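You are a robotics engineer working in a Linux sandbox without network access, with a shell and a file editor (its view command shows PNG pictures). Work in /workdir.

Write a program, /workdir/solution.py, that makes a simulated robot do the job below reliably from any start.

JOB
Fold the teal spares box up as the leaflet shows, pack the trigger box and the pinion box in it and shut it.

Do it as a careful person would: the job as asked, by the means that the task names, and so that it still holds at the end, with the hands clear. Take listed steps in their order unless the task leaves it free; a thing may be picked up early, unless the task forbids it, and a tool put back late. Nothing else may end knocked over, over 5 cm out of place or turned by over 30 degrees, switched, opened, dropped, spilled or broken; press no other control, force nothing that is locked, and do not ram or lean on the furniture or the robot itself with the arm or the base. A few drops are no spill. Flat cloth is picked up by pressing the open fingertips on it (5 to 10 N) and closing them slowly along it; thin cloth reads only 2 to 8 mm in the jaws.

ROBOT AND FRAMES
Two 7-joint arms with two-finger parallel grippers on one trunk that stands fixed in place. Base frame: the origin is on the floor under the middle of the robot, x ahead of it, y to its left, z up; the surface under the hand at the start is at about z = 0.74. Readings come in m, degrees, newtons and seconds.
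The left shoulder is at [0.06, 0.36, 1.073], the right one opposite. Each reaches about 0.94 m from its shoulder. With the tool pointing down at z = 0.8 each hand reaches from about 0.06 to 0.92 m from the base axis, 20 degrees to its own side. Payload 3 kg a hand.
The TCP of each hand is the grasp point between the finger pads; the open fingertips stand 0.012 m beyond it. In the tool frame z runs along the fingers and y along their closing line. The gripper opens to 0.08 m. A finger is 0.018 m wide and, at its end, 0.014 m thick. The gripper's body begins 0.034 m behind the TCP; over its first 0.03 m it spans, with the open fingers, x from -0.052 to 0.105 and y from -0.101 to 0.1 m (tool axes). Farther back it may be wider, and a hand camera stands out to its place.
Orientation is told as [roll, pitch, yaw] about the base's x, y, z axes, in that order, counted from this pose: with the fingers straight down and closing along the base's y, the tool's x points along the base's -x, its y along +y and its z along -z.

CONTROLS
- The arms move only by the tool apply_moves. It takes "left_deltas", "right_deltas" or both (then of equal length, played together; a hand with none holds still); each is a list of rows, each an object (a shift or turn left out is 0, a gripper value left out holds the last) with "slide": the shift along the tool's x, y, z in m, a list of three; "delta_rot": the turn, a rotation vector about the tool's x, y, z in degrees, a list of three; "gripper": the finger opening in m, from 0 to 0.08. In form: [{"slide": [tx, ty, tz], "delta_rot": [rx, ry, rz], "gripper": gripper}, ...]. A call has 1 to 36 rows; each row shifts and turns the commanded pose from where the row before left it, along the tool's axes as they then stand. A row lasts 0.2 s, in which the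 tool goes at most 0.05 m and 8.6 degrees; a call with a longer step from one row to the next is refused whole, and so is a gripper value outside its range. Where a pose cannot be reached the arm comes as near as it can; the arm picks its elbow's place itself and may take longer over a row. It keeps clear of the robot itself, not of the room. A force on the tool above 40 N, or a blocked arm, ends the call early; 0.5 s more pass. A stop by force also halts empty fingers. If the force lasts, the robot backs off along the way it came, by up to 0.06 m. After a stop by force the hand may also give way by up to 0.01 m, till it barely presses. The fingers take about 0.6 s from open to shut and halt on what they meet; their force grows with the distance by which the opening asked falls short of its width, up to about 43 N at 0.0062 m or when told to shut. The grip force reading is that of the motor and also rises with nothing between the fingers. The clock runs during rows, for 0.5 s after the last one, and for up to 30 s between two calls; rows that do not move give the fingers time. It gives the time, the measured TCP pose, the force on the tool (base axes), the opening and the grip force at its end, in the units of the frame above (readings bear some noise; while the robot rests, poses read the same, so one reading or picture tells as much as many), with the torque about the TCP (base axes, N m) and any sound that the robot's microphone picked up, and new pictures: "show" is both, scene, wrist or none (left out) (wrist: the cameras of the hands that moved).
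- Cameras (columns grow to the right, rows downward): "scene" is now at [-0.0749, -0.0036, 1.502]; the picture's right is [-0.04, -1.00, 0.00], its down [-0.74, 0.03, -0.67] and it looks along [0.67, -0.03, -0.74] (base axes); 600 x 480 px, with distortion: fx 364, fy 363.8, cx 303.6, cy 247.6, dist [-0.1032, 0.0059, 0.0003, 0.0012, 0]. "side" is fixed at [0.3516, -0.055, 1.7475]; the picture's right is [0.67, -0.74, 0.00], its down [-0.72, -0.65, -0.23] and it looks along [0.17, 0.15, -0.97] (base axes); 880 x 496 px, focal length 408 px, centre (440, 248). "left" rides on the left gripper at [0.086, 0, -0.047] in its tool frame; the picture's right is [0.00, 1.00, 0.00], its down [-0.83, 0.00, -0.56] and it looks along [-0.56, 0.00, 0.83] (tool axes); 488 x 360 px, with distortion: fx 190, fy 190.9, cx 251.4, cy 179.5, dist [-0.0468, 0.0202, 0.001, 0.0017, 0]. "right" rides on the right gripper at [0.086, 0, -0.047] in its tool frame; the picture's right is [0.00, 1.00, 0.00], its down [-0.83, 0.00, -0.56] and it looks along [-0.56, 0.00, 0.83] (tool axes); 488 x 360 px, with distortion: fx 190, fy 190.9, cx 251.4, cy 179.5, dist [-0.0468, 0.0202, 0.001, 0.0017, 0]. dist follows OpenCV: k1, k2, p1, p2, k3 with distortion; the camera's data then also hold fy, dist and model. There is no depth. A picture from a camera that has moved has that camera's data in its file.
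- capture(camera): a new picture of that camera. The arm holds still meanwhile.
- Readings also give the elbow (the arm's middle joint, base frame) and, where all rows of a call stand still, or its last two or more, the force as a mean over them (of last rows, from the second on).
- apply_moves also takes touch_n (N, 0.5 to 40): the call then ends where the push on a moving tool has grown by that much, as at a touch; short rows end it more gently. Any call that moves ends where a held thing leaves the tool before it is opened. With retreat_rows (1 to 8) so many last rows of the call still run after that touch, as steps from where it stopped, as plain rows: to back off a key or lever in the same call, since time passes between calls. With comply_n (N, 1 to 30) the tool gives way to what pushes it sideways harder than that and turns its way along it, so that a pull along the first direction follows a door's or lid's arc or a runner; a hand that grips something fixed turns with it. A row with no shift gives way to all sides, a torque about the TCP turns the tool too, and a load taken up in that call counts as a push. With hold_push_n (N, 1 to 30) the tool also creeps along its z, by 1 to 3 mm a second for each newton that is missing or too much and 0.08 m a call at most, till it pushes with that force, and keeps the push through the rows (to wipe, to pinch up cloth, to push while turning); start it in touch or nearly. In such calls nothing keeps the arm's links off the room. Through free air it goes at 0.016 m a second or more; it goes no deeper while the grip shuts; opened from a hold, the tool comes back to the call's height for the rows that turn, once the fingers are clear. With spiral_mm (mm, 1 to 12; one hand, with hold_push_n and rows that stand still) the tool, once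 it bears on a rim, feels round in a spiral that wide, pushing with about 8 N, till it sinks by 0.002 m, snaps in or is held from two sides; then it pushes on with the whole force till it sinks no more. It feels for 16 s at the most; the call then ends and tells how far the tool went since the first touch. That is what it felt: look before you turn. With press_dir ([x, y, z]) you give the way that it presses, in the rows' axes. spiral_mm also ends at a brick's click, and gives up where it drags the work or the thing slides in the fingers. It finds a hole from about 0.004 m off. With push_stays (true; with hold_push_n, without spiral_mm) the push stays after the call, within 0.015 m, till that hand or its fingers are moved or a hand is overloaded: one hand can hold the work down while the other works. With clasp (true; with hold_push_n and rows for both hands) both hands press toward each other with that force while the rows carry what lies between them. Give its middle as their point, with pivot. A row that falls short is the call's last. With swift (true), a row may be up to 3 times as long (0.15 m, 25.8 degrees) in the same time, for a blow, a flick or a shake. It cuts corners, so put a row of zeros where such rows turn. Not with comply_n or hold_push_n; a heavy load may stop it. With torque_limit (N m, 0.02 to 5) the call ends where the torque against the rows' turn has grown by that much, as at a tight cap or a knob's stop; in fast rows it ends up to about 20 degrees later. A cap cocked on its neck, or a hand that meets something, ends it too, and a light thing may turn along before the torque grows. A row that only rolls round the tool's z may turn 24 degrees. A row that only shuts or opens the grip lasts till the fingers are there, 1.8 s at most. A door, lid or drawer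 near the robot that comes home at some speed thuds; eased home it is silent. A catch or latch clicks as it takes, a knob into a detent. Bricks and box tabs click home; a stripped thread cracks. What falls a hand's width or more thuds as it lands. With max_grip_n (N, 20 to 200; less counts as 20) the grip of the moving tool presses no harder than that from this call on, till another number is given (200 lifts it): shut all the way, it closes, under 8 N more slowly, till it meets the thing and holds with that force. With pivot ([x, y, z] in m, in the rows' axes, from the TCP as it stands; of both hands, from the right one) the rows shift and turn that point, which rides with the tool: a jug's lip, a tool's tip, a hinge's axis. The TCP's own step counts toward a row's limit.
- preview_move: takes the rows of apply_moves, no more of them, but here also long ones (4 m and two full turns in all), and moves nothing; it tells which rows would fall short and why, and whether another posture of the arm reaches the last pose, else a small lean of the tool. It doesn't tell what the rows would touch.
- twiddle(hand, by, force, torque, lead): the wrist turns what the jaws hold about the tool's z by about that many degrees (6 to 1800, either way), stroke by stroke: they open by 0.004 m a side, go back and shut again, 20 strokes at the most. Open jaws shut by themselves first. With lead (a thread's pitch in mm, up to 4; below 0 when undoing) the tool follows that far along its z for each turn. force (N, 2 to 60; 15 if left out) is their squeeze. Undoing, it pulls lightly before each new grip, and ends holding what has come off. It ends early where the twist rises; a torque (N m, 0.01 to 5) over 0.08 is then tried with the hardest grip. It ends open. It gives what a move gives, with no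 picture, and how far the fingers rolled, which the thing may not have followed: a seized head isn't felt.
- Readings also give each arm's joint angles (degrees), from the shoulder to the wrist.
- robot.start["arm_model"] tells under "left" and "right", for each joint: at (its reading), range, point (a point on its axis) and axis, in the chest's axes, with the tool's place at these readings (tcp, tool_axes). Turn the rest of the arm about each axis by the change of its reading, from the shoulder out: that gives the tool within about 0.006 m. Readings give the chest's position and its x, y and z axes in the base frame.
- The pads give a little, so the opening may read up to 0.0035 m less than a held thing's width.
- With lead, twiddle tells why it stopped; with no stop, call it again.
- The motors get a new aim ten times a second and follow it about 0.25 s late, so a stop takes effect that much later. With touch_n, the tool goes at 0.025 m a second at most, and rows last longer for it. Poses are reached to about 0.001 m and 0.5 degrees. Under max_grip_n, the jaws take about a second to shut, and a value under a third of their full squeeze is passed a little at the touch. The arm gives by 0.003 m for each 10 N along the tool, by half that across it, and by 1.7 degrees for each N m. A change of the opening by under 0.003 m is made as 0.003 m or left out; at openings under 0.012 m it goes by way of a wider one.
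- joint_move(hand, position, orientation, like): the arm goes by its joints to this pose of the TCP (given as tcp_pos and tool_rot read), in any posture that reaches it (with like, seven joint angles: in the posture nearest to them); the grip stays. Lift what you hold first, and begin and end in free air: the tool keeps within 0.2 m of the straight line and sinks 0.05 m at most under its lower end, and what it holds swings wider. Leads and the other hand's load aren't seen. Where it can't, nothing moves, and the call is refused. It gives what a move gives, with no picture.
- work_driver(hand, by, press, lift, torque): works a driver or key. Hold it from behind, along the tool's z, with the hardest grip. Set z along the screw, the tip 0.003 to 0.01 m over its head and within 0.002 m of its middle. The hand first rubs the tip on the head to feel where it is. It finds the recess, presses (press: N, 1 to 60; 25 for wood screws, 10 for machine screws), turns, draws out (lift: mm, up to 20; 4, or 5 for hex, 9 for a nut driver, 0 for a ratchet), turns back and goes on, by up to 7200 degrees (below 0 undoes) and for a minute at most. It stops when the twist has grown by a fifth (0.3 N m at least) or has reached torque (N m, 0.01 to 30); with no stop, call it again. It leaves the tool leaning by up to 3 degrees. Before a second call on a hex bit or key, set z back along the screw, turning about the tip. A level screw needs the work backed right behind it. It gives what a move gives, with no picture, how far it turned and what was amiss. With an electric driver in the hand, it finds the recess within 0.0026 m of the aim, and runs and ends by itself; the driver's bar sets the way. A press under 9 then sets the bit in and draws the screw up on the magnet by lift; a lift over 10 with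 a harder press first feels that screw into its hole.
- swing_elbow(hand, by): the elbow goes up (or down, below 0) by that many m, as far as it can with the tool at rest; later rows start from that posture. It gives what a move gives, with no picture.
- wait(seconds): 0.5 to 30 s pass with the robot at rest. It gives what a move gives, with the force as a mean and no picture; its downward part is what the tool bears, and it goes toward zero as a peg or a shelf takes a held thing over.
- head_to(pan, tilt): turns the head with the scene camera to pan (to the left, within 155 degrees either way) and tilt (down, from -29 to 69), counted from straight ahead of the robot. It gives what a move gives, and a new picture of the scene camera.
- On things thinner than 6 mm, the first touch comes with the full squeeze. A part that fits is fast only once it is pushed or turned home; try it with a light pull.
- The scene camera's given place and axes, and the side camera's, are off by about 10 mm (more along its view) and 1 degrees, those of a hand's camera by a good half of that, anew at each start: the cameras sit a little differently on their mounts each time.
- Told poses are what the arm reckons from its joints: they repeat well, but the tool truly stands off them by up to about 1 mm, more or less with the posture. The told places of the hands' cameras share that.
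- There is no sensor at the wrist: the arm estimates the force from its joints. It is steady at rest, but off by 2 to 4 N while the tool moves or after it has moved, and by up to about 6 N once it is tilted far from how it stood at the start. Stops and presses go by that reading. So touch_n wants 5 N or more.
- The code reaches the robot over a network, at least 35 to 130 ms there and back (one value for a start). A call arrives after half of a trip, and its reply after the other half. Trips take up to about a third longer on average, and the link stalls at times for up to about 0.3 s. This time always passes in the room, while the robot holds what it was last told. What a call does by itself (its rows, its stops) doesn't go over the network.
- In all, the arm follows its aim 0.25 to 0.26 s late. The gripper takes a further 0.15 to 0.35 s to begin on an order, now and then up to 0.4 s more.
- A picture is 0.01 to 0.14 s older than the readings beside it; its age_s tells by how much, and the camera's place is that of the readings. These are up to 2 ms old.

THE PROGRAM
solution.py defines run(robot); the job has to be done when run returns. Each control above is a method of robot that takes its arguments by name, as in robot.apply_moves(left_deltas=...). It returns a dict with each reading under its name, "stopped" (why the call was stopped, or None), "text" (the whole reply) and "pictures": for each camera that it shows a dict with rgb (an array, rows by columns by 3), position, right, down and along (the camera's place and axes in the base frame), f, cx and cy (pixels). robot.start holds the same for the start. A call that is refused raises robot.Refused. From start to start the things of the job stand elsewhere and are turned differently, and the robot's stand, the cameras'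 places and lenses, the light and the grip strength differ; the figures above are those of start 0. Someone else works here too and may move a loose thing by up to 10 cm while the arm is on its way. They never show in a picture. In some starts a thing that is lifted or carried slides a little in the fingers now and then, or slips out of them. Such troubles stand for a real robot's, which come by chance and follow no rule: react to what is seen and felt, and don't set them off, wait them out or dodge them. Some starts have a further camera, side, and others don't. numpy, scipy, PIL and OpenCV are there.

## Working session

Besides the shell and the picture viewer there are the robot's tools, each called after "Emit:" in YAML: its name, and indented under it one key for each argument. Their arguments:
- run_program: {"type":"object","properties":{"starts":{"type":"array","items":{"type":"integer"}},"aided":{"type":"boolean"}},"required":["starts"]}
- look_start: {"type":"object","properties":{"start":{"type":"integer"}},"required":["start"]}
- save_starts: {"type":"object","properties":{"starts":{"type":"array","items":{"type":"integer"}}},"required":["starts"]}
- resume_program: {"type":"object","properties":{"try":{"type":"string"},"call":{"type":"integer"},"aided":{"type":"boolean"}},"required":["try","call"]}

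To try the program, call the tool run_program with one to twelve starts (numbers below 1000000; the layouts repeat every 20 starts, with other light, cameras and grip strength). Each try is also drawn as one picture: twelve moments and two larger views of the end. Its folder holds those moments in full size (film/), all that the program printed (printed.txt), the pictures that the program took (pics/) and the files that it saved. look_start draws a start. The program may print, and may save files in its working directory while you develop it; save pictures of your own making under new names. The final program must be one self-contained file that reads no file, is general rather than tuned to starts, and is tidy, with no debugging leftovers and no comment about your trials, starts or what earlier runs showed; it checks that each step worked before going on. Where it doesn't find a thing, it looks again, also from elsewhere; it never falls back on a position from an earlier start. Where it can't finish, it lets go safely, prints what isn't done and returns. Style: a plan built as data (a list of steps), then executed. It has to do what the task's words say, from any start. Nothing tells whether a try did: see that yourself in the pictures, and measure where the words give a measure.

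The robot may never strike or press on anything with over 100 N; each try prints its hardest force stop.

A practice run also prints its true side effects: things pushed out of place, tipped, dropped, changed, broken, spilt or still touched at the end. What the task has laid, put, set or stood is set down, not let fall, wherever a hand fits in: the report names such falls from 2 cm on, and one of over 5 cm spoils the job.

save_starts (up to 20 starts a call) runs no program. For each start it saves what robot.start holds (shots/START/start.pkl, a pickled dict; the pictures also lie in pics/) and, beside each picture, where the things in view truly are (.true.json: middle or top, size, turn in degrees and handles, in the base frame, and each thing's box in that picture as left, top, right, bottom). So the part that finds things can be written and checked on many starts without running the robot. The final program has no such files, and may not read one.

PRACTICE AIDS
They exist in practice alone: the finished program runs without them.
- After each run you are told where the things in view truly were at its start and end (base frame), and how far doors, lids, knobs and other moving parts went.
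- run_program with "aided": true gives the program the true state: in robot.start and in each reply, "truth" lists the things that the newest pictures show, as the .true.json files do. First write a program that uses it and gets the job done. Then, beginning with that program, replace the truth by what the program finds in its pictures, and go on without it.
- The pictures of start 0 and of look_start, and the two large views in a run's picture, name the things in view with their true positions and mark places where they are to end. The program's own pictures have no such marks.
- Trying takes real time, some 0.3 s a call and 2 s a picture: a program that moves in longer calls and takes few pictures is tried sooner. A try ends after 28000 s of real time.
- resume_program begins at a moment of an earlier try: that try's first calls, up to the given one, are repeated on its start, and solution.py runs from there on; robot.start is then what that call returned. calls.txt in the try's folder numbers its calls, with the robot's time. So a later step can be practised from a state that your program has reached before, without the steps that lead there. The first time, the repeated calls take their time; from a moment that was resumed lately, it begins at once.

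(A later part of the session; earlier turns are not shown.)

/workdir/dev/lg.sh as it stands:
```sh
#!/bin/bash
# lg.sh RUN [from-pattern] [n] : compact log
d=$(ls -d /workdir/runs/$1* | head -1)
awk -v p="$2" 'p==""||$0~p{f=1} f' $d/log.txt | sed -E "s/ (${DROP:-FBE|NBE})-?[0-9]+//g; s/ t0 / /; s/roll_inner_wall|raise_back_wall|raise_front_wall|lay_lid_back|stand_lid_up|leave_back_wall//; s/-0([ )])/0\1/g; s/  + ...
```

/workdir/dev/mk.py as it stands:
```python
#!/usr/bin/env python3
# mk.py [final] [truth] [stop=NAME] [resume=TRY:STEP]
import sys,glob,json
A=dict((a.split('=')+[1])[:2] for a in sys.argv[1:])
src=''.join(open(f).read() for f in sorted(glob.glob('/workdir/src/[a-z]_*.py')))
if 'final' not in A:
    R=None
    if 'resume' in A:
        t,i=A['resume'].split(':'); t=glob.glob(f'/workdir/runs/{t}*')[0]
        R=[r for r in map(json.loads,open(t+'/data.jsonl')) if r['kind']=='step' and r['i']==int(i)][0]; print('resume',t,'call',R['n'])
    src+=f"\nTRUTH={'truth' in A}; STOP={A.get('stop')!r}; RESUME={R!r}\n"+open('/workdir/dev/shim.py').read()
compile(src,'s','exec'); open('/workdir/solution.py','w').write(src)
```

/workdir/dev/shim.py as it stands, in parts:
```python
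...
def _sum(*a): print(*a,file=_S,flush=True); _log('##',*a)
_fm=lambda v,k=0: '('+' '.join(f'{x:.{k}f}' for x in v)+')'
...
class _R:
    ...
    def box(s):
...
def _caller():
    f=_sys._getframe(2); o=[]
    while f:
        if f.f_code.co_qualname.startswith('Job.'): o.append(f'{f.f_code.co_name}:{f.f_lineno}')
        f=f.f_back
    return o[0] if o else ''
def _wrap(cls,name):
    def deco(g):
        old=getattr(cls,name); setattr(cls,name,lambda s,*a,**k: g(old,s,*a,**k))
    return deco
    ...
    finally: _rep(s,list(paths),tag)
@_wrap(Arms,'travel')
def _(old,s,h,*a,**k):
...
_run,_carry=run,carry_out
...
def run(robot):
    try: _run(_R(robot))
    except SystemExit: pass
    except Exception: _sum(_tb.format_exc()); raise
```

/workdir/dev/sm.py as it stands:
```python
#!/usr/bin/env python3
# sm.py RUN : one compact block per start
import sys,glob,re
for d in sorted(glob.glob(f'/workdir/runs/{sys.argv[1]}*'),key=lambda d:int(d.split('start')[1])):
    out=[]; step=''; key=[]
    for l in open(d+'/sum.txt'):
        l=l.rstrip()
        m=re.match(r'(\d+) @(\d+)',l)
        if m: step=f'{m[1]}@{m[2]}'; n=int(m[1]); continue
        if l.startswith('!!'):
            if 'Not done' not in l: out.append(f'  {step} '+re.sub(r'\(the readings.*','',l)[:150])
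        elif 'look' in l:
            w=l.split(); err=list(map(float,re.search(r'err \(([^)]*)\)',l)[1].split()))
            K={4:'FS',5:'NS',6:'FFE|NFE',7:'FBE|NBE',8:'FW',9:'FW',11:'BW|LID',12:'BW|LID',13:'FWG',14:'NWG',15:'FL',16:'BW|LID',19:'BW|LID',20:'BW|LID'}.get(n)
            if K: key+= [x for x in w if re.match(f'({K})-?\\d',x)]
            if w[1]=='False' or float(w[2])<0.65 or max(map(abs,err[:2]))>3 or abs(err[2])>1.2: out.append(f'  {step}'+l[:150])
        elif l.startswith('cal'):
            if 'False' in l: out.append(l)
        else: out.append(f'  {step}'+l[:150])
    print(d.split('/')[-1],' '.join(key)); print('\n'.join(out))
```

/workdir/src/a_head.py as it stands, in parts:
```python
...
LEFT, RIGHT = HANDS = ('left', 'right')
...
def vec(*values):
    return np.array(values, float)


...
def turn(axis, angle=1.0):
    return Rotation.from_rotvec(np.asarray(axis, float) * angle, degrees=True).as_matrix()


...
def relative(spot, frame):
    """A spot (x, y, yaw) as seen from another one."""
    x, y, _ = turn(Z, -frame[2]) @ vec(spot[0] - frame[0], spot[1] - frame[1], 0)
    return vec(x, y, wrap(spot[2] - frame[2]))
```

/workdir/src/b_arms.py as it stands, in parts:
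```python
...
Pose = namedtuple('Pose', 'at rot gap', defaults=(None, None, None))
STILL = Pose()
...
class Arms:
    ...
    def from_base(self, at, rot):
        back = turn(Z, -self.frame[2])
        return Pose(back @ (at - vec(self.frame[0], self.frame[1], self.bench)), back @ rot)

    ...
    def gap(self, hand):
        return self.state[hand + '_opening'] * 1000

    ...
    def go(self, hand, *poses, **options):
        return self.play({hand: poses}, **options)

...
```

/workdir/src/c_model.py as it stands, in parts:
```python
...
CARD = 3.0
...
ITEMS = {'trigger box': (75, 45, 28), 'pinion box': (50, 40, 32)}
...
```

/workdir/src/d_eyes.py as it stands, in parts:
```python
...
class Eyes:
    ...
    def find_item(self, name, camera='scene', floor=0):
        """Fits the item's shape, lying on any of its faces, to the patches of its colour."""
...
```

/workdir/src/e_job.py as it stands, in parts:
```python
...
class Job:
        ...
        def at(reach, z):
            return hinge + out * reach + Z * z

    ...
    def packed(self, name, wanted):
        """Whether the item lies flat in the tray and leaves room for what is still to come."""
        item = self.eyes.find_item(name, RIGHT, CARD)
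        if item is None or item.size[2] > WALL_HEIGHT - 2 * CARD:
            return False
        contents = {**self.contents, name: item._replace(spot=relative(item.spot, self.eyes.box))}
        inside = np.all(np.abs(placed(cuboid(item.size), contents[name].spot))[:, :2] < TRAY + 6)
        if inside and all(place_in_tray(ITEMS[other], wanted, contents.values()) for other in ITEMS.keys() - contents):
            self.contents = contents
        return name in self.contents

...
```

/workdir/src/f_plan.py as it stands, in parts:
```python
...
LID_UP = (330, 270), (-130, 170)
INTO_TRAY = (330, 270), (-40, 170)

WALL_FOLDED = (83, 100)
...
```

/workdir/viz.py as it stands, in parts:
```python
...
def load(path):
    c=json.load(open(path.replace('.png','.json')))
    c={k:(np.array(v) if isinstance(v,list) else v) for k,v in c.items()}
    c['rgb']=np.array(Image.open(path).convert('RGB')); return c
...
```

Emit:
run_program:
  starts: [13,8,14,16,18,19,21]
  aided: true

```text
start 13: the program ran to its end; ended at 739 s after 442 calls; force stops 0; side effects: none; picture: runs/072_start13/film.png
truly, at the start (base frame, m): teal spares box middle [0.518, 0.062, 0.741], turned 1.0 degrees; trigger box middle [0.41, -0.211, 0.754], turned 143.0 degrees; teal spares box inside top [0.517, 0.064, 0.743], turned 1.0 degrees; pinion box middle [0.589, -0.161, 0.756], turned 9.0 degrees; box leaflet middle [0.805, 0.134, 0.873], turned -84.0 degrees; teal spares box right back ear middle [0.63, 0.168, 0.741], turned to 0.0 degrees (shut 90.0, open 0.0); teal spares box right side middle [0.632, 0.064, 0.741], turned to 0.0 degrees (shut 90.0, open 0.0); teal spares box back wall middle [0.516, 0.166, 0.741], turned to -0.0 degrees (shut 90.0, open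 0.0); teal spares box right lid wing middle [0.618, 0.27, 0.741], turned to 0.0 degrees (shut 90.0, open 0.0); teal spares box lid middle [0.514, 0.265, 0.741], turned to 0.0 degrees (shut 90.0, open 0.0); teal spares box inner wall middle [0.52, -0.094, 0.741], turned to 0.0 degrees (shut 90.0, open 0.0); teal spares box right front ear middle [0.633, -0.043, 0.741], turned to -0.0 degrees (shut 90.0, open 0.0); teal spares box front wall middle [0.519, -0.042, 0.741], turned to -0.0 degrees (shut 90.0, open 0.0); teal spares box left back ear middle [0.402, 0.163, 0.741], turned to 0.0 degrees (shut 90.0, open 0.0); teal spares box left side middle [0.403, 0.06, 0.741], turned to 0.0 degrees (shut 90.0, open 0.0); teal spares box wall top middle [0.52, -0.068, 0.741], turned to -0.0 degrees (shut 90.0, open 0.0)
truly, at the end (base frame, m): teal spares box middle [0.511, 0.088, 0.741], turned 9.0 degrees; trigger box middle [0.541, 0.115, 0.757], turned -81.0 degrees; teal spares box inside top [0.51, 0.089, 0.743], turned 9.0 degrees; pinion box middle [0.484, 0.05, 0.759], turned 99.0 degrees; red gasket middle [0.556, -0.591, 0.751], turned -81.0 degrees; teal spares box back wall middle [0.498, 0.169, 0.764], turned to 87.2 degrees (shut 90.0, open 0.0); teal spares box left back ear middle [0.433, 0.155, 0.764], turned to 89.4 degrees (shut 90.0, open 0.0); teal spares box right back ear middle [0.564, 0.176, 0.764], turned to 89.4 degrees (shut 90.0, open 0.0); teal spares box lid middle [0.509, 0.095, 0.786], turned to 92.9 degrees (shut 90.0, open 0.0); teal spacer ring middle [0.71, -0.567, 0.744], turned -87.0 degrees; teal spares box left lid wing middle [0.424, 0.078, 0.769], turned to 90.7 degrees (shut 90.0, open 0.0); teal spares box right lid wing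 middle [0.595, 0.105, 0.769], turned to 92.6 degrees (shut 90.0, open 0.0); brass ring gear middle [0.579, -0.736, 0.745], turned -91.0 degrees; teal spares box left side middle [0.42, 0.073, 0.764], turned to 89.7 degrees (shut 90.0, open 0.0); teal spares box right side middle [0.601, 0.102, 0.764], turned to 89.6 degrees (shut 90.0, open 0.0)
truly, parts that move: teal spares box right back ear turns from 90 (shut) to 0 (open) degrees: 0 at the start, -43.3 to 141.8 on the way, 89.4 at the end; teal spares box right side turns from 90 (shut) to 0 (open) degrees: 0 at the start, 0 to 150.3 on the way, 89.6 at the end; teal spares box back wall turns from 90 (shut) to 0 (open) degrees: -0 at the start, -0 to 90.4 on the way, 87.2 at the end; teal spares box right lid wing turns from 90 (shut) to 0 (open) degrees: 0 at the start, 0 to 157.6 on the way, 92.6 at the end; teal spares box lid turns from 90 (shut) to 0 (open) degrees: 0 at the start, -0.2 to 93.1 on the way, 92.9 at the end; teal spares box inner wall turns from 90 (shut) to 0 (open) degrees: 0 at the start, 0 to 109.7 on the way, 87.8 at the end; teal spares box right front ear turns from 90 (shut) to 0 (open) degrees: -0 at the start, -43.3 to 141.9 on the way, 89.6 at the end; teal spares box front wall turns from 90 (shut) to 0 (open) degrees: -0 at the start, -0.1 to 90.8 on the way, 89.4 at the end
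The spares box is folded, packed and shut.

start 8: the program ran to its end; ended at 745 s after 440 calls; force stops 0; side effects: none; picture: runs/072_start8/film.png
truly, at the start (base frame, m): teal spares box middle [0.447, 0.072, 0.741], turned -11.0 degrees; trigger box middle [0.687, -0.098, 0.754], turned -43.0 degrees; teal spares box inside top [0.448, 0.074, 0.743], turned -11.0 degrees; pinion box middle [0.533, -0.199, 0.756], turned -24.0 degrees; box leaflet middle [0.792, 0.195, 0.873], turned -66.0 degrees; teal spares box right lid wing middle [0.589, 0.255, 0.741], turned to 0.0 degrees (shut 90.0, open 0.0); teal spares box lid middle [0.486, 0.272, 0.741], turned to 0.0 degrees (shut 90.0, open 0.0); teal spares box right back ear middle [0.579, 0.152, 0.741], turned to 0.0 degrees (shut 90.0, open 0.0); teal spares box lid flap middle [0.504, 0.365, 0.741], turned to 0.0 degrees (shut 90.0, open 0.0); teal spares box right front ear middle [0.539, -0.054, 0.741], turned to -0.0 degrees (shut 90.0, open 0.0); teal spares box inner wall middle [0.417, -0.08, 0.741], turned to 0.0 degrees (shut 90.0, open 0.0); teal spares box back wall middle [0.467, 0.175, 0.741], turned to -0.0 degrees (shut 90.0, open 0.0); teal spares box wall top middle [0.422, -0.055, 0.741], turned to -0.0 degrees (shut 90.0, open 0.0); teal spares box front wall middle [0.427, -0.03, 0.741], turned to -0.0 degrees (shut 90.0, open 0.0); teal spares box left lid wing middle [0.384, 0.295, 0.741], turned to 0.0 degrees (shut 90.0, open 0.0); teal spares box right side middle [0.559, 0.051, 0.741], turned to 0.0 degrees (shut 90.0, open 0.0)
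truly, at the end (base frame, m): teal spares box middle [0.493, 0.079, 0.741], turned 15.0 degrees; trigger box middle [0.52, 0.109, 0.757], turned 105.0 degrees; teal spares box inside top [0.493, 0.081, 0.743], turned 15.0 degrees; pinion box middle [0.472, 0.039, 0.759], turned 105.0 degrees; red gasket middle [0.556, -0.541, 0.751], turned -81.0 degrees; teal spares box back wall middle [0.472, 0.159, 0.764], turned to 87.2 degrees (shut 90.0, open 0.0); teal spares box right back ear middle [0.537, 0.172, 0.764], turned to 89.3 degrees (shut 90.0, open 0.0); teal spares box left back ear middle [0.409, 0.138, 0.764], turned to 89.4 degrees (shut 90.0, open 0.0); teal spacer ring middle [0.71, -0.517, 0.744], turned -87.0 degrees; brass ring gear middle [0.579, -0.686, 0.745], turned -91.0 degrees; teal spares box lid middle [0.491, 0.086, 0.786], turned to 92.9 degrees (shut 90.0, open 0.0); teal spares box right lid wing middle [0.576, 0.105, 0.769], turned to 90.1 degrees (shut 90.0, open 0.0); teal spares box right side middle [0.582, 0.102, 0.764], turned to 89.4 degrees (shut 90.0, open 0.0)
truly, parts that move: teal spares box right lid wing turns from 90 (shut) to 0 (open) degrees: 0 at the start, 0 to 153.2 on the way, 90.1 at the end; teal spares box lid turns from 90 (shut) to 0 (open) degrees: 0 at the start, -0.2 to 93 on the way, 92.9 at the end; teal spares box right back ear turns from 90 (shut) to 0 (open) degrees: 0 at the start, -45.6 to 142.3 on the way, 89.3 at the end; teal spares box lid flap turns from 90 (shut) to 0 (open) degrees: 0 at the start, -0.1 to 111.1 on the way, 85.2 at the end; teal spares box right front ear turns from 90 (shut) to 0 (open) degrees: -0 at the start, -45.7 to 142.7 on the way, 89.6 at the end; teal spares box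 inner wall turns from 90 (shut) to 0 (open) degrees: 0 at the start, 0 to 108.7 on the way, 89.5 at the end; teal spares box back wall turns from 90 (shut) to 0 (open) degrees: -0 at the start, -0.1 to 90.5 on the way, 87.2 at the end; teal spares box wall top turns from 90 (shut) to 0 (open) degrees: -0 at the start, -0 to 97.7 on the way, 91.1 at the end
The spares box is folded, packed and shut.

start 14: the program ran to its end; ended at 788 s after 443 calls; force stops 1, the hardest at 40 N; side effects: none; picture: runs/072_start14/film.png
truly, at the start (base frame, m): teal spares box middle [0.518, 0.091, 0.741], turned 9.0 degrees; trigger box middle [0.633, -0.313, 0.754], turned -109.0 degrees; teal spares box inside top [0.518, 0.093, 0.743], turned 9.0 degrees; pinion box middle [0.617, -0.157, 0.756], turned -104.0 degrees; teal spares box back wall middle [0.502, 0.194, 0.741], turned to -0.0 degrees (shut 90.0, open 0.0); teal spares box left side middle [0.406, 0.073, 0.741], turned to 0.0 degrees (shut 90.0, open 0.0); teal spares box left back ear middle [0.389, 0.175, 0.741], turned to 0.0 degrees (shut 90.0, open 0.0); teal spares box right side middle [0.631, 0.109, 0.741], turned to 0.0 degrees (shut 90.0, open 0.0); teal spares box right back ear middle [0.614, 0.212, 0.741], turned to 0.0 degrees (shut 90.0, open 0.0); teal spares box lid middle [0.486, 0.292, 0.741], turned to 0.0 degrees (shut 90.0, open 0.0); teal spares box front wall middle [0.535, -0.012, 0.741], turned to -0.0 degrees (shut 90.0, open 0.0); teal spares box wall top middle [0.539, -0.037, 0.741], turned to -0.0 degrees (shut 90.0, open 0.0); teal spares box left lid wing middle [0.382, 0.278, 0.741], turned to 0.0 degrees (shut 90.0, open 0.0); teal spares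 box left front ear middle [0.423, -0.033, 0.741], turned to -0.0 degrees (shut 90.0, open 0.0); teal spares box right lid wing middle [0.588, 0.311, 0.741], turned to 0.0 degrees (shut 90.0, open 0.0); teal spares box right front ear middle [0.648, 0.004, 0.741], turned to -0.0 degrees (shut 90.0, open 0.0)
truly, at the end (base frame, m): teal spares box middle [0.507, 0.08, 0.741], turned 9.0 degrees; trigger box middle [0.537, 0.106, 0.757], turned -82.0 degrees; teal spares box inside top [0.507, 0.082, 0.743], turned 9.0 degrees; pinion box middle [0.479, 0.042, 0.759], turned -81.0 degrees; red gasket middle [0.606, -0.591, 0.751], turned -81.0 degrees; teal spares box back wall middle [0.495, 0.162, 0.764], turned to 87.2 degrees (shut 90.0, open 0.0); teal spares box left back ear middle [0.43, 0.148, 0.764], turned to 89.4 degrees (shut 90.0, open 0.0); teal spares box right back ear middle [0.561, 0.168, 0.764], turned to 89.3 degrees (shut 90.0, open 0.0); teal spares box lid middle [0.506, 0.087, 0.786], turned to 92.9 degrees (shut 90.0, open 0.0); teal spares box left lid wing middle [0.42, 0.072, 0.769], turned to 89.9 degrees (shut 90.0, open 0.0)
truly, parts that move: teal spares box back wall turns from 90 (shut) to 0 (open) degrees: -0 at the start, -0.1 to 90.5 on the way, 87.2 at the end; teal spares box left side turns from 90 (shut) to 0 (open) degrees: 0 at the start, 0 to 151.9 on the way, 89.9 at the end; teal spares box left back ear turns from 90 (shut) to 0 (open) degrees: 0 at the start, -49.5 to 147.6 on the way, 89.4 at the end; teal spares box right side turns from 90 (shut) to 0 (open) degrees: 0 at the start, 0 to 151.7 on the way, 89.4 at the end; teal spares box right back ear turns from 90 (shut) to 0 (open) degrees: 0 at the start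, -48.6 to 141.4 on the way, 89.3 at the end; teal spares box lid turns from 90 (shut) to 0 (open) degrees: 0 at the start, -0.2 to 93 on the way, 92.9 at the end; teal spares box front wall turns from 90 (shut) to 0 (open) degrees: -0 at the start, -0.1 to 90.8 on the way, 89.4 at the end; teal spares box wall top turns from 90 (shut) to 0 (open) degrees: -0 at the start, -0 to 97.7 on the way, 91.1 at the end
fold the far side: stopped in row 4 (right hand): the force on the tool passed its limit at 40 N (the readings are from after the stop); the commanded pose is now the measured one
The spares box is folded, packed and shut.

start 16: the program ran to its end; ended at 784 s after 468 calls; force stops 0; side effects: none; picture: runs/072_start16/film.png
truly, at the start (base frame, m): teal spares box middle [0.477, 0.153, 0.741], turned 25.0 degrees; trigger box middle [0.713, -0.186, 0.754], turned 167.0 degrees; teal spares box inside top [0.476, 0.154, 0.743], turned 25.0 degrees; pinion box middle [0.538, -0.103, 0.756], turned 35.0 degrees; teal spares box right side middle [0.58, 0.202, 0.741], turned to 0.0 degrees (shut 90.0, open 0.0); red gasket middle [0.606, -0.491, 0.751], turned -81.0 degrees; box leaflet middle [0.832, 0.301, 0.873], turned -80.0 degrees; teal spares box right front ear middle [0.626, 0.105, 0.741], turned to -0.0 degrees (shut 90.0, open 0.0); teal spares box right back ear middle [0.535, 0.295, 0.741], turned to 0.0 degrees (shut 90.0, open 0.0); teal spacer ring middle [0.759, -0.468, 0.744], turned -87.0 degrees; teal spares box front wall middle [0.522, 0.059, 0.741], turned to -0.0 degrees (shut 90.0, open 0.0); teal spares box back wall middle [0.432, 0.247, 0.741], turned to -0.0 degrees (shut 90.0, open 0.0); teal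 spares box wall top middle [0.533, 0.035, 0.741], turned to -0.0 degrees (shut 90.0, open 0.0); teal spares box right lid wing middle [0.482, 0.384, 0.741], turned to 0.0 degrees (shut 90.0, open 0.0); teal spares box inner wall middle [0.544, 0.012, 0.741], turned to 0.0 degrees (shut 90.0, open 0.0); teal spares box lid middle [0.39, 0.336, 0.741], turned to -0.0 degrees (shut 90.0, open 0.0)
truly, at the end (base frame, m): teal spares box middle [0.527, 0.082, 0.741], turned 9.0 degrees; trigger box middle [0.559, 0.107, 0.757], turned -80.0 degrees; teal spares box inside top [0.526, 0.084, 0.743], turned 9.0 degrees; pinion box middle [0.496, 0.046, 0.759], turned 99.0 degrees; red gasket middle [0.606, -0.491, 0.751], turned -81.0 degrees; teal spares box back wall middle [0.514, 0.164, 0.764], turned to 87.2 degrees (shut 90.0, open 0.0); teal spares box left back ear middle [0.449, 0.149, 0.764], turned to 89.4 degrees (shut 90.0, open 0.0); teal spares box right back ear middle [0.58, 0.17, 0.764], turned to 89.3 degrees (shut 90.0, open 0.0); brass ring gear middle [0.629, -0.636, 0.745], turned -91.0 degrees; teal spares box lid middle [0.526, 0.089, 0.786], turned to 92.9 degrees (shut 90.0, open 0.0); teal spacer ring middle [0.759, -0.468, 0.744], turned -87.0 degrees; teal spares box left lid wing middle [0.44, 0.073, 0.769], turned to 90.3 degrees (shut 90.0, open 0.0); box leaflet middle [0.832, 0.301, 0.873], turned -80.0 degrees
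truly, parts that move: teal spares box right side turns from 90 (shut) to 0 (open) degrees: 0 at the start, 0 to 148.2 on the way, 89.4 at the end; teal spares box right front ear turns from 90 (shut) to 0 (open) degrees: -0 at the start, -34.8 to 142.3 on the way, 89.6 at the end; teal spares box right back ear turns from 90 (shut) to 0 (open) degrees: 0 at the start, -34.7 to 143.1 on the way, 89.3 at the end; teal spares box front wall turns from 90 (shut) to 0 (open) degrees: -0 at the start, -0.1 to 90.8 on the way, 89.4 at the end; teal spares box back wall turns from 90 (shut) to 0 (open) degrees: -0 at the start, -0.1 to 90.4 on the way, 87.2 at the end; teal spares box wall top turns from 90 (shut) to 0 (open) degrees: -0 at the start, -0 to 98.1 on the way, 90.9 at the end; teal spares box right lid wing turns from 90 (shut) to 0 (open) degrees: 0 at the start, 0 to 152.7 on the way, 90.1 at the end; teal spares box inner wall turns from 90 (shut) to 0 (open) degrees: 0 at the start, 0 to 108.7 on the way, 89.4 at the end
make room: the pinion box is not in the jaws
The spares box is folded, packed and shut.

start 18: the program ran to its end; ended at 775 s after 457 calls; force stops 0; side effects: none; picture: runs/072_start18/film.png
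truly, at the start (base frame, m): teal spares box middle [0.551, 0.158, 0.741], turned 20.0 degrees; trigger box middle [0.604, -0.081, 0.754], turned -93.0 degrees; teal spares box inside top [0.55, 0.16, 0.743], turned 20.0 degrees; pinion box middle [0.452, -0.156, 0.756], turned 101.0 degrees; teal spares box right back ear middle [0.623, 0.295, 0.741], turned to 0.0 degrees (shut 90.0, open 0.0); teal spares box right lid wing middle [0.578, 0.388, 0.741], turned to 0.0 degrees (shut 90.0, open 0.0); teal spares box back wall middle [0.515, 0.256, 0.741], turned to -0.0 degrees (shut 90.0, open 0.0); teal spares box lid middle [0.481, 0.349, 0.741], turned to 0.0 degrees (shut 90.0, open 0.0); teal spares box right side middle [0.658, 0.197, 0.741], turned to 0.0 degrees (shut 90.0, open 0.0); box leaflet middle [0.841, 0.173, 0.873], turned -72.0 degrees; teal spares box lid flap middle [0.449, 0.438, 0.741], turned to 0.0 degrees (shut 90.0, open 0.0); red gasket middle [0.556, -0.441, 0.751], turned -81.0 degrees; teal spacer ring middle [0.709, -0.417, 0.744], turned -87.0 degrees; teal spares box inner wall middle [0.604, 0.012, 0.741], turned to 0.0 degrees (shut 90.0, open 0.0); teal spares box left lid wing middle [0.382, 0.317, 0.741], turned to 0.0 degrees (shut 90.0, open 0.0); teal spares box left back ear middle [0.408, 0.217, 0.741], turned to 0.0 degrees (shut 90.0, open 0.0)
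truly, at the end (base frame, m): teal spares box middle [0.512, 0.082, 0.741], turned 9.0 degrees; trigger box middle [0.543, 0.109, 0.757], turned -80.0 degrees; teal spares box inside top [0.512, 0.084, 0.743], turned 9.0 degrees; pinion box middle [0.487, 0.044, 0.759], turned 100.0 degrees; red gasket middle [0.556, -0.441, 0.751], turned -81.0 degrees; brass ring gear middle [0.579, -0.586, 0.745], turned -91.0 degrees; teal spares box back wall middle [0.499, 0.164, 0.764], turned to 87.2 degrees (shut 90.0, open 0.0); teal spares box left back ear middle [0.434, 0.149, 0.764], turned to 89.4 degrees (shut 90.0, open 0.0); teal spares box right back ear middle [0.565, 0.17, 0.764], turned to 89.3 degrees (shut 90.0, open 0.0); teal spacer ring middle [0.709, -0.417, 0.744], turned -87.0 degrees; teal spares box lid middle [0.511, 0.089, 0.786], turned to 92.9 degrees (shut 90.0, open 0.0); thick ring gear middle [0.727, -0.559, 0.748], turned -73.0 degrees; teal spares box left lid wing middle [0.426, 0.073, 0.769], turned to 91.2 degrees (shut 90.0, open 0.0); teal spares box right lid wing middle [0.597, 0.1, 0.769], turned to 89.7 degrees (shut 90.0, open 0.0)
truly, parts that move: teal spares box right back ear turns from 90 (shut) to 0 (open) degrees: 0 at the start, -40.3 to 140.2 on the way, 89.3 at the end; teal spares box right lid wing turns from 90 (shut) to 0 (open) degrees: 0 at the start, 0 to 152.9 on the way, 89.7 at the end; teal spares box back wall turns from 90 (shut) to 0 (open) degrees: -0 at the start, -0.1 to 90.5 on the way, 87.2 at the end; teal spares box lid turns from 90 (shut) to 0 (open) degrees: 0 at the start, -0.2 to 93 on the way, 92.9 at the end; teal spares box right side turns from 90 (shut) to 0 (open) degrees: 0 at the start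, 0 to 149.6 on the way, 89.3 at the end; teal spares box lid flap turns from 90 (shut) to 0 (open) degrees: 0 at the start, -0.1 to 111.7 on the way, 85.1 at the end; teal spares box inner wall turns from 90 (shut) to 0 (open) degrees: 0 at the start, 0 to 108.6 on the way, 89.9 at the end; teal spares box left lid wing turns from 90 (shut) to 0 (open) degrees: 0 at the start, 0 to 155 on the way, 91.2 at the end
The spares box is folded, packed and shut.

start 19: the program ran to its end; ended at 764 s after 442 calls; force stops 0; side effects: none; picture: runs/072_start19/film.png
truly, at the start (base frame, m): teal spares box middle [0.583, 0.124, 0.741], turned -1.0 degrees; trigger box middle [0.628, -0.288, 0.754], turned 8.0 degrees; teal spares box inside top [0.583, 0.126, 0.743], turned -1.0 degrees; pinion box middle [0.593, -0.13, 0.756], turned 122.0 degrees; teal spares box lid middle [0.587, 0.328, 0.741], turned to 0.0 degrees (shut 90.0, open 0.0); teal spares box back wall middle [0.585, 0.229, 0.741], turned to -0.0 degrees (shut 90.0, open 0.0); teal spares box left lid wing middle [0.483, 0.332, 0.741], turned to 0.0 degrees (shut 90.0, open 0.0); teal spares box left back ear middle [0.471, 0.23, 0.741], turned to 0.0 degrees (shut 90.0, open 0.0); teal spares box lid flap middle [0.589, 0.422, 0.741], turned to 0.0 degrees (shut 90.0, open 0.0); teal spares box right lid wing middle [0.691, 0.329, 0.741], turned to 0.0 degrees (shut 90.0, open 0.0); teal spares box right back ear middle [0.699, 0.226, 0.741], turned to 0.0 degrees (shut 90.0, open 0.0); teal spares box left side middle [0.469, 0.126, 0.741], turned to 0.0 degrees (shut 90.0, open 0.0); teal spares box right side middle [0.697, 0.122, 0.741], turned to 0.0 degrees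 (shut 90.0, open 0.0); teal spares box inner wall middle [0.581, -0.031, 0.741], turned to 0.0 degrees (shut 90.0, open 0.0); teal spares box wall top middle [0.581, -0.006, 0.741], turned to -0.0 degrees (shut 90.0, open 0.0); box leaflet middle [0.87, 0.173, 0.873], turned -74.0 degrees
truly, at the end (base frame, m): teal spares box middle [0.516, 0.084, 0.741], turned 10.0 degrees; teal spares box inside top [0.516, 0.085, 0.743], turned 10.0 degrees; pinion box middle [0.49, 0.045, 0.759], turned 100.0 degrees; red gasket middle [0.606, -0.541, 0.751], turned -81.0 degrees; teal spares box back wall middle [0.502, 0.165, 0.764], turned to 87.2 degrees (shut 90.0, open 0.0); teal spares box left back ear middle [0.438, 0.15, 0.764], turned to 89.4 degrees (shut 90.0, open 0.0); teal spares box right back ear middle [0.569, 0.172, 0.764], turned to 89.3 degrees (shut 90.0, open 0.0); teal spares box lid middle [0.515, 0.091, 0.786], turned to 92.9 degrees (shut 90.0, open 0.0); brass ring gear middle [0.629, -0.686, 0.745], turned -91.0 degrees; teal spares box left lid wing middle [0.43, 0.073, 0.769], turned to 89.9 degrees (shut 90.0, open 0.0); teal spares box right lid wing middle [0.601, 0.102, 0.769], turned to 90.4 degrees (shut 90.0, open 0.0); teal spacer ring middle [0.76, -0.517, 0.744], turned -87.0 degrees
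truly, parts that move: teal spares box lid turns from 90 (shut) to 0 (open) degrees: 0 at the start, -0.2 to 92.9 on the way, 92.9 at the end; teal spares box back wall turns from 90 (shut) to 0 (open) degrees: -0 at the start, -0.1 to 90.5 on the way, 87.2 at the end; teal spares box left lid wing turns from 90 (shut) to 0 (open) degrees: 0 at the start, 0 to 153.9 on the way, 89.9 at the end; teal spares box left back ear turns from 90 (shut) to 0 (open) degrees: 0 at the start, -49.7 to 148.3 on the way, 89.4 at the end; teal spares box lid flap turns from 90 (shut) to 0 (open) degrees: 0 at the start, -0.1 to 112.4 on the way, 86.1 at the end; teal spares box right lid wing turns from 90 (shut) to 0 (open) degrees: 0 at the start, 0 to 153.3 on the way, 90.4 at the end; teal spares box right back ear turns from 90 (shut) to 0 (open) degrees: 0 at the start, -44.3 to 140.5 on the way, 89.3 at the end; teal spares box left side turns from 90 (shut) to 0 (open) degrees: 0 at the start, 0 to 151.9 on the way, 89.8 at the end
The spares box is folded, packed and shut.

start 21: the program ran to its end; ended at 771 s after 440 calls; force stops 0; side effects: none; picture: runs/072_start21/film.png
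truly, at the start (base frame, m): teal spares box middle [0.552, 0.228, 0.741], turned 40.0 degrees; trigger box middle [0.606, -0.193, 0.754], turned 155.0 degrees; teal spares box inside top [0.551, 0.229, 0.743], turned 40.0 degrees; pinion box middle [0.668, -0.111, 0.756], turned -96.0 degrees; teal spares box right side middle [0.64, 0.301, 0.741], turned to 0.0 degrees (shut 90.0, open 0.0); teal spares box right front ear middle [0.708, 0.219, 0.741], turned to -0.0 degrees (shut 90.0, open 0.0); teal spares box front wall middle [0.618, 0.148, 0.741], turned to -0.0 degrees (shut 90.0, open 0.0); teal spares box wall top middle [0.635, 0.128, 0.741], turned to -0.0 degrees (shut 90.0, open 0.0); teal spares box inner wall middle [0.651, 0.108, 0.741], turned to 0.0 degrees (shut 90.0, open 0.0); teal spares box right back ear middle [0.573, 0.381, 0.741], turned to 0.0 degrees (shut 90.0, open 0.0); teal spares box back wall middle [0.485, 0.308, 0.741], turned to -0.0 degrees (shut 90.0, open 0.0); box leaflet middle [0.871, 0.403, 0.873], turned -72.0 degrees; teal spares box left side middle [0.464, 0.155, 0.741], turned to 0.0 degrees (shut 90.0, open 0.0); teal spares box left front ear middle [0.532, 0.073, 0.741], turned to -0.0 degrees (shut 90.0, open 0.0); teal spares box right lid wing middle [0.501, 0.453, 0.741], turned to 0.0 degrees (shut 90.0, open 0.0); teal spares box left back ear middle [0.398, 0.235, 0.741], turned to 0.0 degrees (shut 90.0, open 0.0)
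truly, at the end (base frame, m): teal spares box middle [0.58, 0.08, 0.741], turned 10.0 degrees; trigger box middle [0.609, 0.105, 0.757], turned -79.0 degrees; teal spares box inside top [0.58, 0.082, 0.743], turned 10.0 degrees; pinion box middle [0.555, 0.036, 0.759], turned -79.0 degrees; red gasket middle [0.656, -0.441, 0.751], turned -81.0 degrees; teal spares box left back ear middle [0.501, 0.146, 0.764], turned to 89.4 degrees (shut 90.0, open 0.0); teal spares box back wall middle [0.565, 0.162, 0.764], turned to 87.2 degrees (shut 90.0, open 0.0); brass ring gear middle [0.679, -0.586, 0.745], turned -91.0 degrees; teal spares box right back ear middle [0.631, 0.169, 0.764], turned to 89.3 degrees (shut 90.0, open 0.0); teal spares box lid middle [0.579, 0.087, 0.786], turned to 92.8 degrees (shut 90.0, open 0.0); teal spares box left lid wing middle [0.494, 0.069, 0.769], turned to 90.5 degrees (shut 90.0, open 0.0)
truly, parts that move: teal spares box right side turns from 90 (shut) to 0 (open) degrees: 0 at the start, 0 to 149.5 on the way, 89.3 at the end; teal spares box right front ear turns from 90 (shut) to 0 (open) degrees: -0 at the start, -40.2 to 138.4 on the way, 89.6 at the end; teal spares box front wall turns from 90 (shut) to 0 (open) degrees: -0 at the start, -0.1 to 90.9 on the way, 89.4 at the end; teal spares box wall top turns from 90 (shut) to 0 (open) degrees: -0 at the start, -0 to 98.2 on the way, 90.4 at the end; teal spares box inner wall turns from 90 (shut) to 0 (open) degrees: 0 at the start, 0 to 108.3 on the way, 89.4 at the end; teal spares box right back ear turns from 90 (shut) to 0 (open) degrees: 0 at the start, -40.1 to 141.5 on the way, 89.3 at the end; teal spares box back wall turns from 90 (shut) to 0 (open) degrees: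 -0 at the start, -0.1 to 90.5 on the way, 87.2 at the end; teal spares box left side turns from 90 (shut) to 0 (open) degrees: 0 at the start, 0 to 152.2 on the way, 90.3 at the end
The spares box is folded, packed and shut.
```

```bash
cd /workdir; python3 dev/sm.py 072; W=200 dev/lg.sh 072_start14 "^## 4 " 22
```

```text
072_start8 FS90/89 NS88/90 FFE81/83 NFE82/84 FBE83/83 NBE82/85 FW58/49 FW88/89 BW46/43 LID42/46 BW3/3 LID7/7 FWG92/91 NWG89/91 FL62/65 BW46/44 LID21/22 BW87/87 LID89/91 BW89/87 LID89/93
  3@29  item trigger box scene ('(4.2 0.6 1.6)', (75, 45, 28)) (687 -98 -43)
  3@29  item trigger box scene ('(4.3 0.2 1.7)', (75, 45, 28)) (687 -98 -43)
  3@29  item trigger box scene ('(4.8 0.2 1.6)', (75, 45, 28)) (687 -98 -43)
  3@29  item trigger box scene ('(4.2 -0.1 1.8)', (75, 45, 28)) (687 -98 -43)
  3@29  item trigger box scene ('(7.0 -0.9 0.8)', (75, 45, 28)) (667 -251 13)
  17@364  item trigger box scene ('(6.9 -1.0 0.6)', (75, 45, 28)) (667 -251 13)
  18@383  item pinion box right ('(-2.4 4.9 -1.4)', (50, 40, 32)) (471 39 104)
  20@427 !! The spares box is folded, packed and shut.
072_start13 FS89/88 NS89/90 FFE81/82 NFE84/85 FBE82/83 NBE85/86 FW58/49 FW89/90 BW48/44 LID43/46 BW4/3 LID6/7 FWG94/93 NWG90/91 FL63/66 BW44/42 LID19/21 BW89/87 LID88/92 BW89/87 LID88/93
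  3@29  item pinion box scene ('(3.0 -2.7 -6.0)', (50, 40, 32)) (589 -161 9)
  3@29  item pinion box scene ('(3.1 -2.8 -6.2)', (50, 40, 32)) (589 -161 9)
  3@29  item pinion box scene ('(3.1 -2.8 -6.2)', (50, 40, 32)) (589 -161 9)
  3@29  item pinion box scene ('(3.0 -2.9 -6.4)', (50, 40, 32)) (589 -161 9)
  3@29  item pinion box scene ('(1.3 -3.8 -9.4)', (50, 40, 32)) (592 -214 8)
  11@229  look True 0.92 err (0.0 3.7 0.2) FFE84/90 NFE83/90 FBE90/86 NBE94/86 BW48/44 LID43/46
  16@346  look True 0.91 err (0.7 3.1 0.1) FFE85/90 NFE81/90 FBE90/85 NBE94/86 BW44/42 LID19/21 FL62/66
  18@385  item pinion box right ('(-2.5 5.2 -2.7)', (50, 40, 32)) (484 48 99)
  20@429 !! The spares box is folded, packed and shut.
072_start14 FS0/1 FS90/89 NS89/90 FFE82/82 NFE83/84 FBE82/82 NBE85/86 FW55/50 FW89/89 BW47/45 LID45/48 BW3/3 LID6/7 FWG91/91 NWG89/90 FL63/66 BW45/45 LID22/22 BW89/87 LID88/92 BW88/87 LID89/93
  4@52 !! fold the far side: stopped in row 4 (right hand): the force on the tool passed its limit at 40 N 
  20@430 !! The spares box is folded, packed and shut.
072_start16 FS89/87 NS88/90 FFE84/83 NFE83/84 FBE81/83 NBE81/85 FW51/50 FW89/90 BW45/44 LID47/48 BW2/2 LID7/6 FWG92/91 NWG90/91 FL63/65 BW44/44 LID22/22 BW90/87 LID87/91 BW89/87 LID89/93
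  3@29 !! make room: the pinion box is not in the jaws
  17@390  look True 0.74 err (3.3 1.7 0.5) FS94/89 NS85/90 NFE85/90 NBE94/86 FWG96/91
  18@409  item pinion box scene None (466 -207 9)
  18@409  item pinion box right ('(-0.1 4.4 -1.0)', (50, 40, 32)) (495 46 99)
  20@455 !! The spares box is folded, packed and shut.
072_start18 FS88/88 NS89/90 FFE80/81 NFE84/85 FBE81/82 NBE86/86 FW61/49 FW88/90 BW48/45 LID47/49 BW3/3 LID7/7 FWG91/90 NWG91/92 FL63/65 BW46/45 LID21/22 BW89/87 LID87/91 BW90/87 LID89/93
  17@381  item trigger box right ('(-0.6 4.4 -0.8)', (75, 45, 28)) (542 109 -81)
  18@400  item pinion box right ('(-2.1 6.6 -1.9)', (50, 40, 32)) (486 44 100)
  20@444 !! The spares box is folded, packed and shut.
072_start19 FS89/89 NS89/90 FFE81/82 NFE83/84 FBE80/82 NBE84/87 FW52/49 FW87/90 BW48/46 LID47/48 BW3/2 LID5/6 FWG91/91 NWG89/90 FL63/66 BW46/45 LID22/22 BW87/87 LID90/90 BW90/87 LID88/93
  18@385  item pinion box right ('(-2.0 5.0 -88.1)', (50, 40, 32)) (488 46 100)
  20@429 !! The spares box is folded, packed and shut.
072_start21 FS89/88 NS89/90 FFE81/81 NFE83/84 FBE82/83 NBE83/86 FW58/49 FW88/89 BW45/43 LID44/46 BW2/2 LID7/6 FWG92/91 NWG89/91 FL62/65 BW44/44 LID23/22 BW89/87 LID88/91 BW90/87 LID88/93
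  17@364  look True 0.63 err (1.0 1.6 0.5) FFE85/90 NFE84/90 NBE94/87
  18@383  look True 0.62 err (0.7 1.3 0.7) FFE85/90 NFE85/90 NBE94/87 FWG95/91
  18@383  item pinion box right ('(-2.6 3.6 -2.8)', (50, 40, 32)) (554 37 -80)
  20@427 !! The spares box is folded, packed and shut.
## 4 @52 fold the far side
[53] T fold_far:913 l(60 200 200) F(-2 0 0) g80 b(1 0 0) 
[54] T fold_far:914 r(-60 -151 200) F(0 1 1) g80 b(1 0 0) 
[55] fold_far:915 l(155 2 151) F(-3 1 0) g80 r(-60 0 150) F(0 -1 0) g80 b(1 0 0) 
[56] fold_far:916 r(-35 0 60) F(1 0 0) g80 b(1 0 0) 
[57] fold_far:917 r(-36 0 17) F(-2 1 1) g80 b(1 0 0) 
[58] fold_far:917 r(-35 0 6) F(-1 1 1) g80 b(1 0 0) TOUCH
[59] fold_far:917 r(-35 0 6) F(1 -4 26) g80 b(1 0 0) 
[60] prise:864 l(152 1 6) F(-2 -1 2) g80 r(-35 0 6) F(1 -5 29) g80 b(1 0 0) 
[61] prise:865 l(151 1 0) F(-2 0 1) g80 r(-35 0 6) F(0 -5 29) g80 b(1 1 0) TOUCH
[62] prise:866 l(146 1 1) F(-1 0 0) g80 r(-35 1 6) F(0 -5 29) g80 b(1 1 0) FS1 TOUCH
[63] prise:871 l(143 1 2) F(-2 -1 1) g80 b(-3 2 0) FS1 STOP stopped in row 4 (right hand): the force on the tool passed its limit at 40 N 
## !! fold the far side: stopped in row 4 (right hand): the force on the tool passed its limit at 40 N 
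[64] let_go:1239 l(144 1 170) F(-2 0 1) g80 b(-3 2 0) FS1 
[65] let_go:1239 r(-37 1 169) F(-2 0 0) g80 b(-3 2 0) FS1 
[66] stand_aside:763 l(449 430 280) F(-3 -1 2) g80 r(421 -429 279) F(-1 1 0) g80 b(505 82 8) FS1 
[67] T inspect:804 r(0 -130 170) F(-1 1 0) g80 b(-3 2 0) FS1 
[68] T inspect:805 l(0 200 170) F(0 -1 1) g80 b(-3 2 0) FS1 
## look True 0.92 err (-0.8 -0.5 0.1) FS0/1
[72] T fold_far:913 l(61 200 200) F(-1 0 0) g80 b(1 1 0) FS1 
[73] T fold_far:914 r(-60 -150 200) F(0 2 -1) g80 b(1 1 0) FS1 
[74] fold_far:915 l(155 0 150) F(-1 -1 2) g80 r(-60 0 150) F(1 0 1) g80 b(1 1 0) FS1 
```

```bash
cd /workdir && cat > dev/ed.py <<'E'
def sub(f,a,b,n=1):
    f={'a':'a_head','b':'b_arms','c':'c_model','d':'d_eyes','e':'e_job','p':'f_plan'}.get(f,f); f=f if '/' in f else f'src/{f}.py'
    s=open(f).read(); assert s.count(a)>=1,(f,a); assert n!=1 or s.count(a)==1,(f,a,s.count(a)); open(f,'w').write(s.replace(a,b))
E
python3 - <<'E'
exec(open('dev/ed.py').read())
sub('p',"INTO_TRAY = (330, 270), (-40, 170)\n","")
sub('p',"INTO_TRAY","LID_UP",0)
sub('e','''        item = self.eyes.find_item(name, RIGHT, CARD)
''','''        self.arms.go(RIGHT, Pose((0, -20, 170)))
        item = self.eyes.find_item(name, RIGHT, CARD)
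''')
sub('dev/mk.py',"RESUME={R!r}\\n","RESUME={R!r}; DROP={A.get('drop')!r}\\n")
sub('dev/shim.py',"@_wrap(Arms,'travel')","""_drops=[d.split(':') for d in DROP.split(',')] if DROP else []
@_wrap(Arms,'go')
def _(old,s,h,*p,**k):
    if _drops and _caller().startswith('carry') and k.get('step')==20 and p[0].at[2]>50:
        d=_drops.pop(0)
        if d[0]=='-': return old(s,h,*p,**k)
        rows=s.rows(h,p,20); bx=s.robot.box(); yy=lambda r: relative((*r[1][0][:2],0),bx)[1]
        a,ra=s.from_base(*s.aim[h])[:2]; y0,y1=yy((0,s.aim[h])),yy(rows[-1]); f=(float(d[0])-y0)/(y1-y0)
        tw=Rotation.from_matrix(ra.T@p[0].rot).as_rotvec(degrees=True)
        old(s,h,Pose(a+f*(vec(*p[0].at)-a),ra@turn(tw*f)@turn(Z,float(d[1]) if d[1:] else 0))); old(s,h,Pose(gap=s.gap(h)+12),STILL,STILL); old(s,h,Pose(gap=0),STILL)
        t=s.robot.th; _sum('DROP',d,*[f"{n[0]}{_fm([*relative((t[n]['centre'][0]*1000,t[n]['centre'][1]*1000,t[n]['yaw']),bx),t[n]['centre'][2]*1000-740])}t{t[n].get('tilt')}" for n in ITEMS if n in t])
        return 'slip'
    return old(s,h,*p,**k)
@_wrap(Arms,'travel')""")
E
python3 dev/mk.py resume=072_start19:17 drop=-85 stop="pack the pin"
```

```text
resume /workdir/runs/072_start19 call 366
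```

Emit:
resume_program:
  try: "072_start19"
  call: 366
  aided: true

```text
start 19: the program ran to its end; ended at 739 s after 34 calls; force stops 3, the hardest at 43 N; side effects: none; picture: runs/073_start19/film.png
truly, at the start (base frame, m): teal spares box middle [0.583, 0.124, 0.741], turned -1.0 degrees; trigger box middle [0.628, -0.288, 0.754], turned 8.0 degrees; teal spares box inside top [0.583, 0.126, 0.743], turned -1.0 degrees; pinion box middle [0.593, -0.13, 0.756], turned 122.0 degrees; teal spares box lid middle [0.587, 0.328, 0.741], turned to 0.0 degrees (shut 90.0, open 0.0); teal spares box back wall middle [0.585, 0.229, 0.741], turned to -0.0 degrees (shut 90.0, open 0.0); teal spares box left lid wing middle [0.483, 0.332, 0.741], turned to 0.0 degrees (shut 90.0, open 0.0); teal spares box left back ear middle [0.471, 0.23, 0.741], turned to 0.0 degrees (shut 90.0, open 0.0); teal spares box lid flap middle [0.589, 0.422, 0.741], turned to 0.0 degrees (shut 90.0, open 0.0); teal spares box right lid wing middle [0.691, 0.329, 0.741], turned to 0.0 degrees (shut 90.0, open 0.0); teal spares box right back ear middle [0.699, 0.226, 0.741], turned to 0.0 degrees (shut 90.0, open 0.0); teal spares box left side middle [0.469, 0.126, 0.741], turned to 0.0 degrees (shut 90.0, open 0.0); teal spares box right side middle [0.697, 0.122, 0.741], turned to 0.0 degrees (shut 90.0, open 0.0); teal spares box inner wall middle [0.581, -0.031, 0.741], turned to 0.0 degrees (shut 90.0, open 0.0); teal spares box wall top middle [0.581, -0.006, 0.741], turned to -0.0 degrees (shut 90.0, open 0.0); box leaflet middle [0.87, 0.173, 0.873], turned -74.0 degrees
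truly, at the end (base frame, m): teal spares box middle [0.518, 0.022, 0.741], turned 10.0 degrees; trigger box middle [0.577, -0.09, 0.776], turned 115.0 degrees; teal spares box inside top [0.518, 0.024, 0.743], turned 10.0 degrees; pinion box middle [0.595, -0.186, 0.756], turned 8.0 degrees; teal spares box lid flap middle [0.47, 0.295, 0.831], turned to -0.1 degrees (shut 90.0, open 0.0); teal spares box lid middle [0.484, 0.213, 0.786], turned to 16.7 degrees (shut 90.0, open 0.0); teal spares box right lid wing middle [0.571, 0.223, 0.803], turned to 90.7 degrees (shut 90.0, open 0.0); teal spares box left lid wing middle [0.401, 0.192, 0.803], turned to 93.5 degrees (shut 90.0, open 0.0); red gasket middle [0.606, -0.541, 0.751], turned -81.0 degrees; teal spares box back wall middle [0.5, 0.125, 0.746], turned to 11.3 degrees (shut 90.0, open 0.0); teal spares box right back ear middle [0.57, 0.115, 0.764], turned to 81.0 degrees (shut 90.0, open 0.0); teal spares box left back ear middle [0.439, 0.09, 0.764], turned to 86.1 degrees (shut 90.0, open 0.0); brass ring gear middle [0.629, -0.686, 0.745], turned -91.0 degrees; teal spacer ring middle [0.76, -0.517, 0.744], turned -87.0 degrees
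truly, parts that move: teal spares box lid turns from 90 (shut) to 0 (open) degrees: 0 at the start, -0.2 to 89.7 on the way, 16.7 at the end; teal spares box back wall turns from 90 (shut) to 0 (open) degrees: -0 at the start, -0.1 to 87.7 on the way, 11.3 at the end; teal spares box left lid wing turns from 90 (shut) to 0 (open) degrees: 0 at the start, 0 to 157.8 on the way, 93.5 at the end; teal spares box left back ear turns from 90 (shut) to 0 (open) degrees: 0 at the start, -54.1 to 147.3 on the way, 86.1 at the end; teal spares box lid flap turns from 90 (shut) to 0 (open) degrees: 0 at the start, -0.1 to 4 on the way, -0.1 at the end; teal spares box right lid wing turns from 90 (shut) to 0 (open) degrees: 0 at the start, 0 to 153 on the way, 90.7 at the end; teal spares box right back ear turns from 90 (shut) to 0 (open) degrees: 0 at the start, -44.6 to 139.4 on the way, 81 at the end; teal spares box left side turns from 90 (shut) to 0 (open) degrees: 0 at the start, 0 to 153.2 on the way, 89.8 at the end
pack the trigger box: the trigger box slipped out of the jaws
Could not pack the trigger box: the box does not look as it should
Not done: pack the trigger box, pack the pinion box, shut the lid, press the lid level
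```

```bash
cd /workdir && python3 - <<'E'
exec(open('dev/ed.py').read())
sub('dev/mk.py',"    R=None\n","""    R=None
    if 'drop' in A:
        def key(n): c=[t for f in glob.glob(f'/workdir/shots/{int(n)%20}/pics/*scene.true.json') for t in json.load(open(f))['things'] if t['name']=='teal spares box'][0]['centre']; return (round(c[0]*1000),round(c[1]*1000))
        A['drop']={key(p.split('/')[0]):p.split('/')[1] for p in A['drop'].split(';')}
""")
sub('dev/shim.py',"_drops=[d.split(':') for d in DROP.split(',')] if DROP else []","_drops=[]")
sub('dev/shim.py',"    try: _run(_R(robot))","""    if DROP:
        c=[t for t in robot.start['truth'] if t['name']=='teal spares box'][0]['centre']
        _drops.extend(d.split(':') for k,v in DROP.items() if np.hypot(k[0]-c[0]*1000,k[1]-c[1]*1000)<3 for d in v.split(','))
    try: _run(_R(robot))""")
E
python3 dev/mk.py drop="22/-135,-40,-,-110;23/-110,-,-85;24/-90;25/-72;26/-55,-,-70" && grep -n "DROP=" solution.py | cut -c1-250
```

```text
1321:TRUTH=False; STOP=None; RESUME=None; DROP={(487, 170): '-135,-40,-,-110', (487, 151): '-110,-,-85', (438, 151): '-90', (450, 83): '-72', (479, 28): '-55,-,-70'}
```

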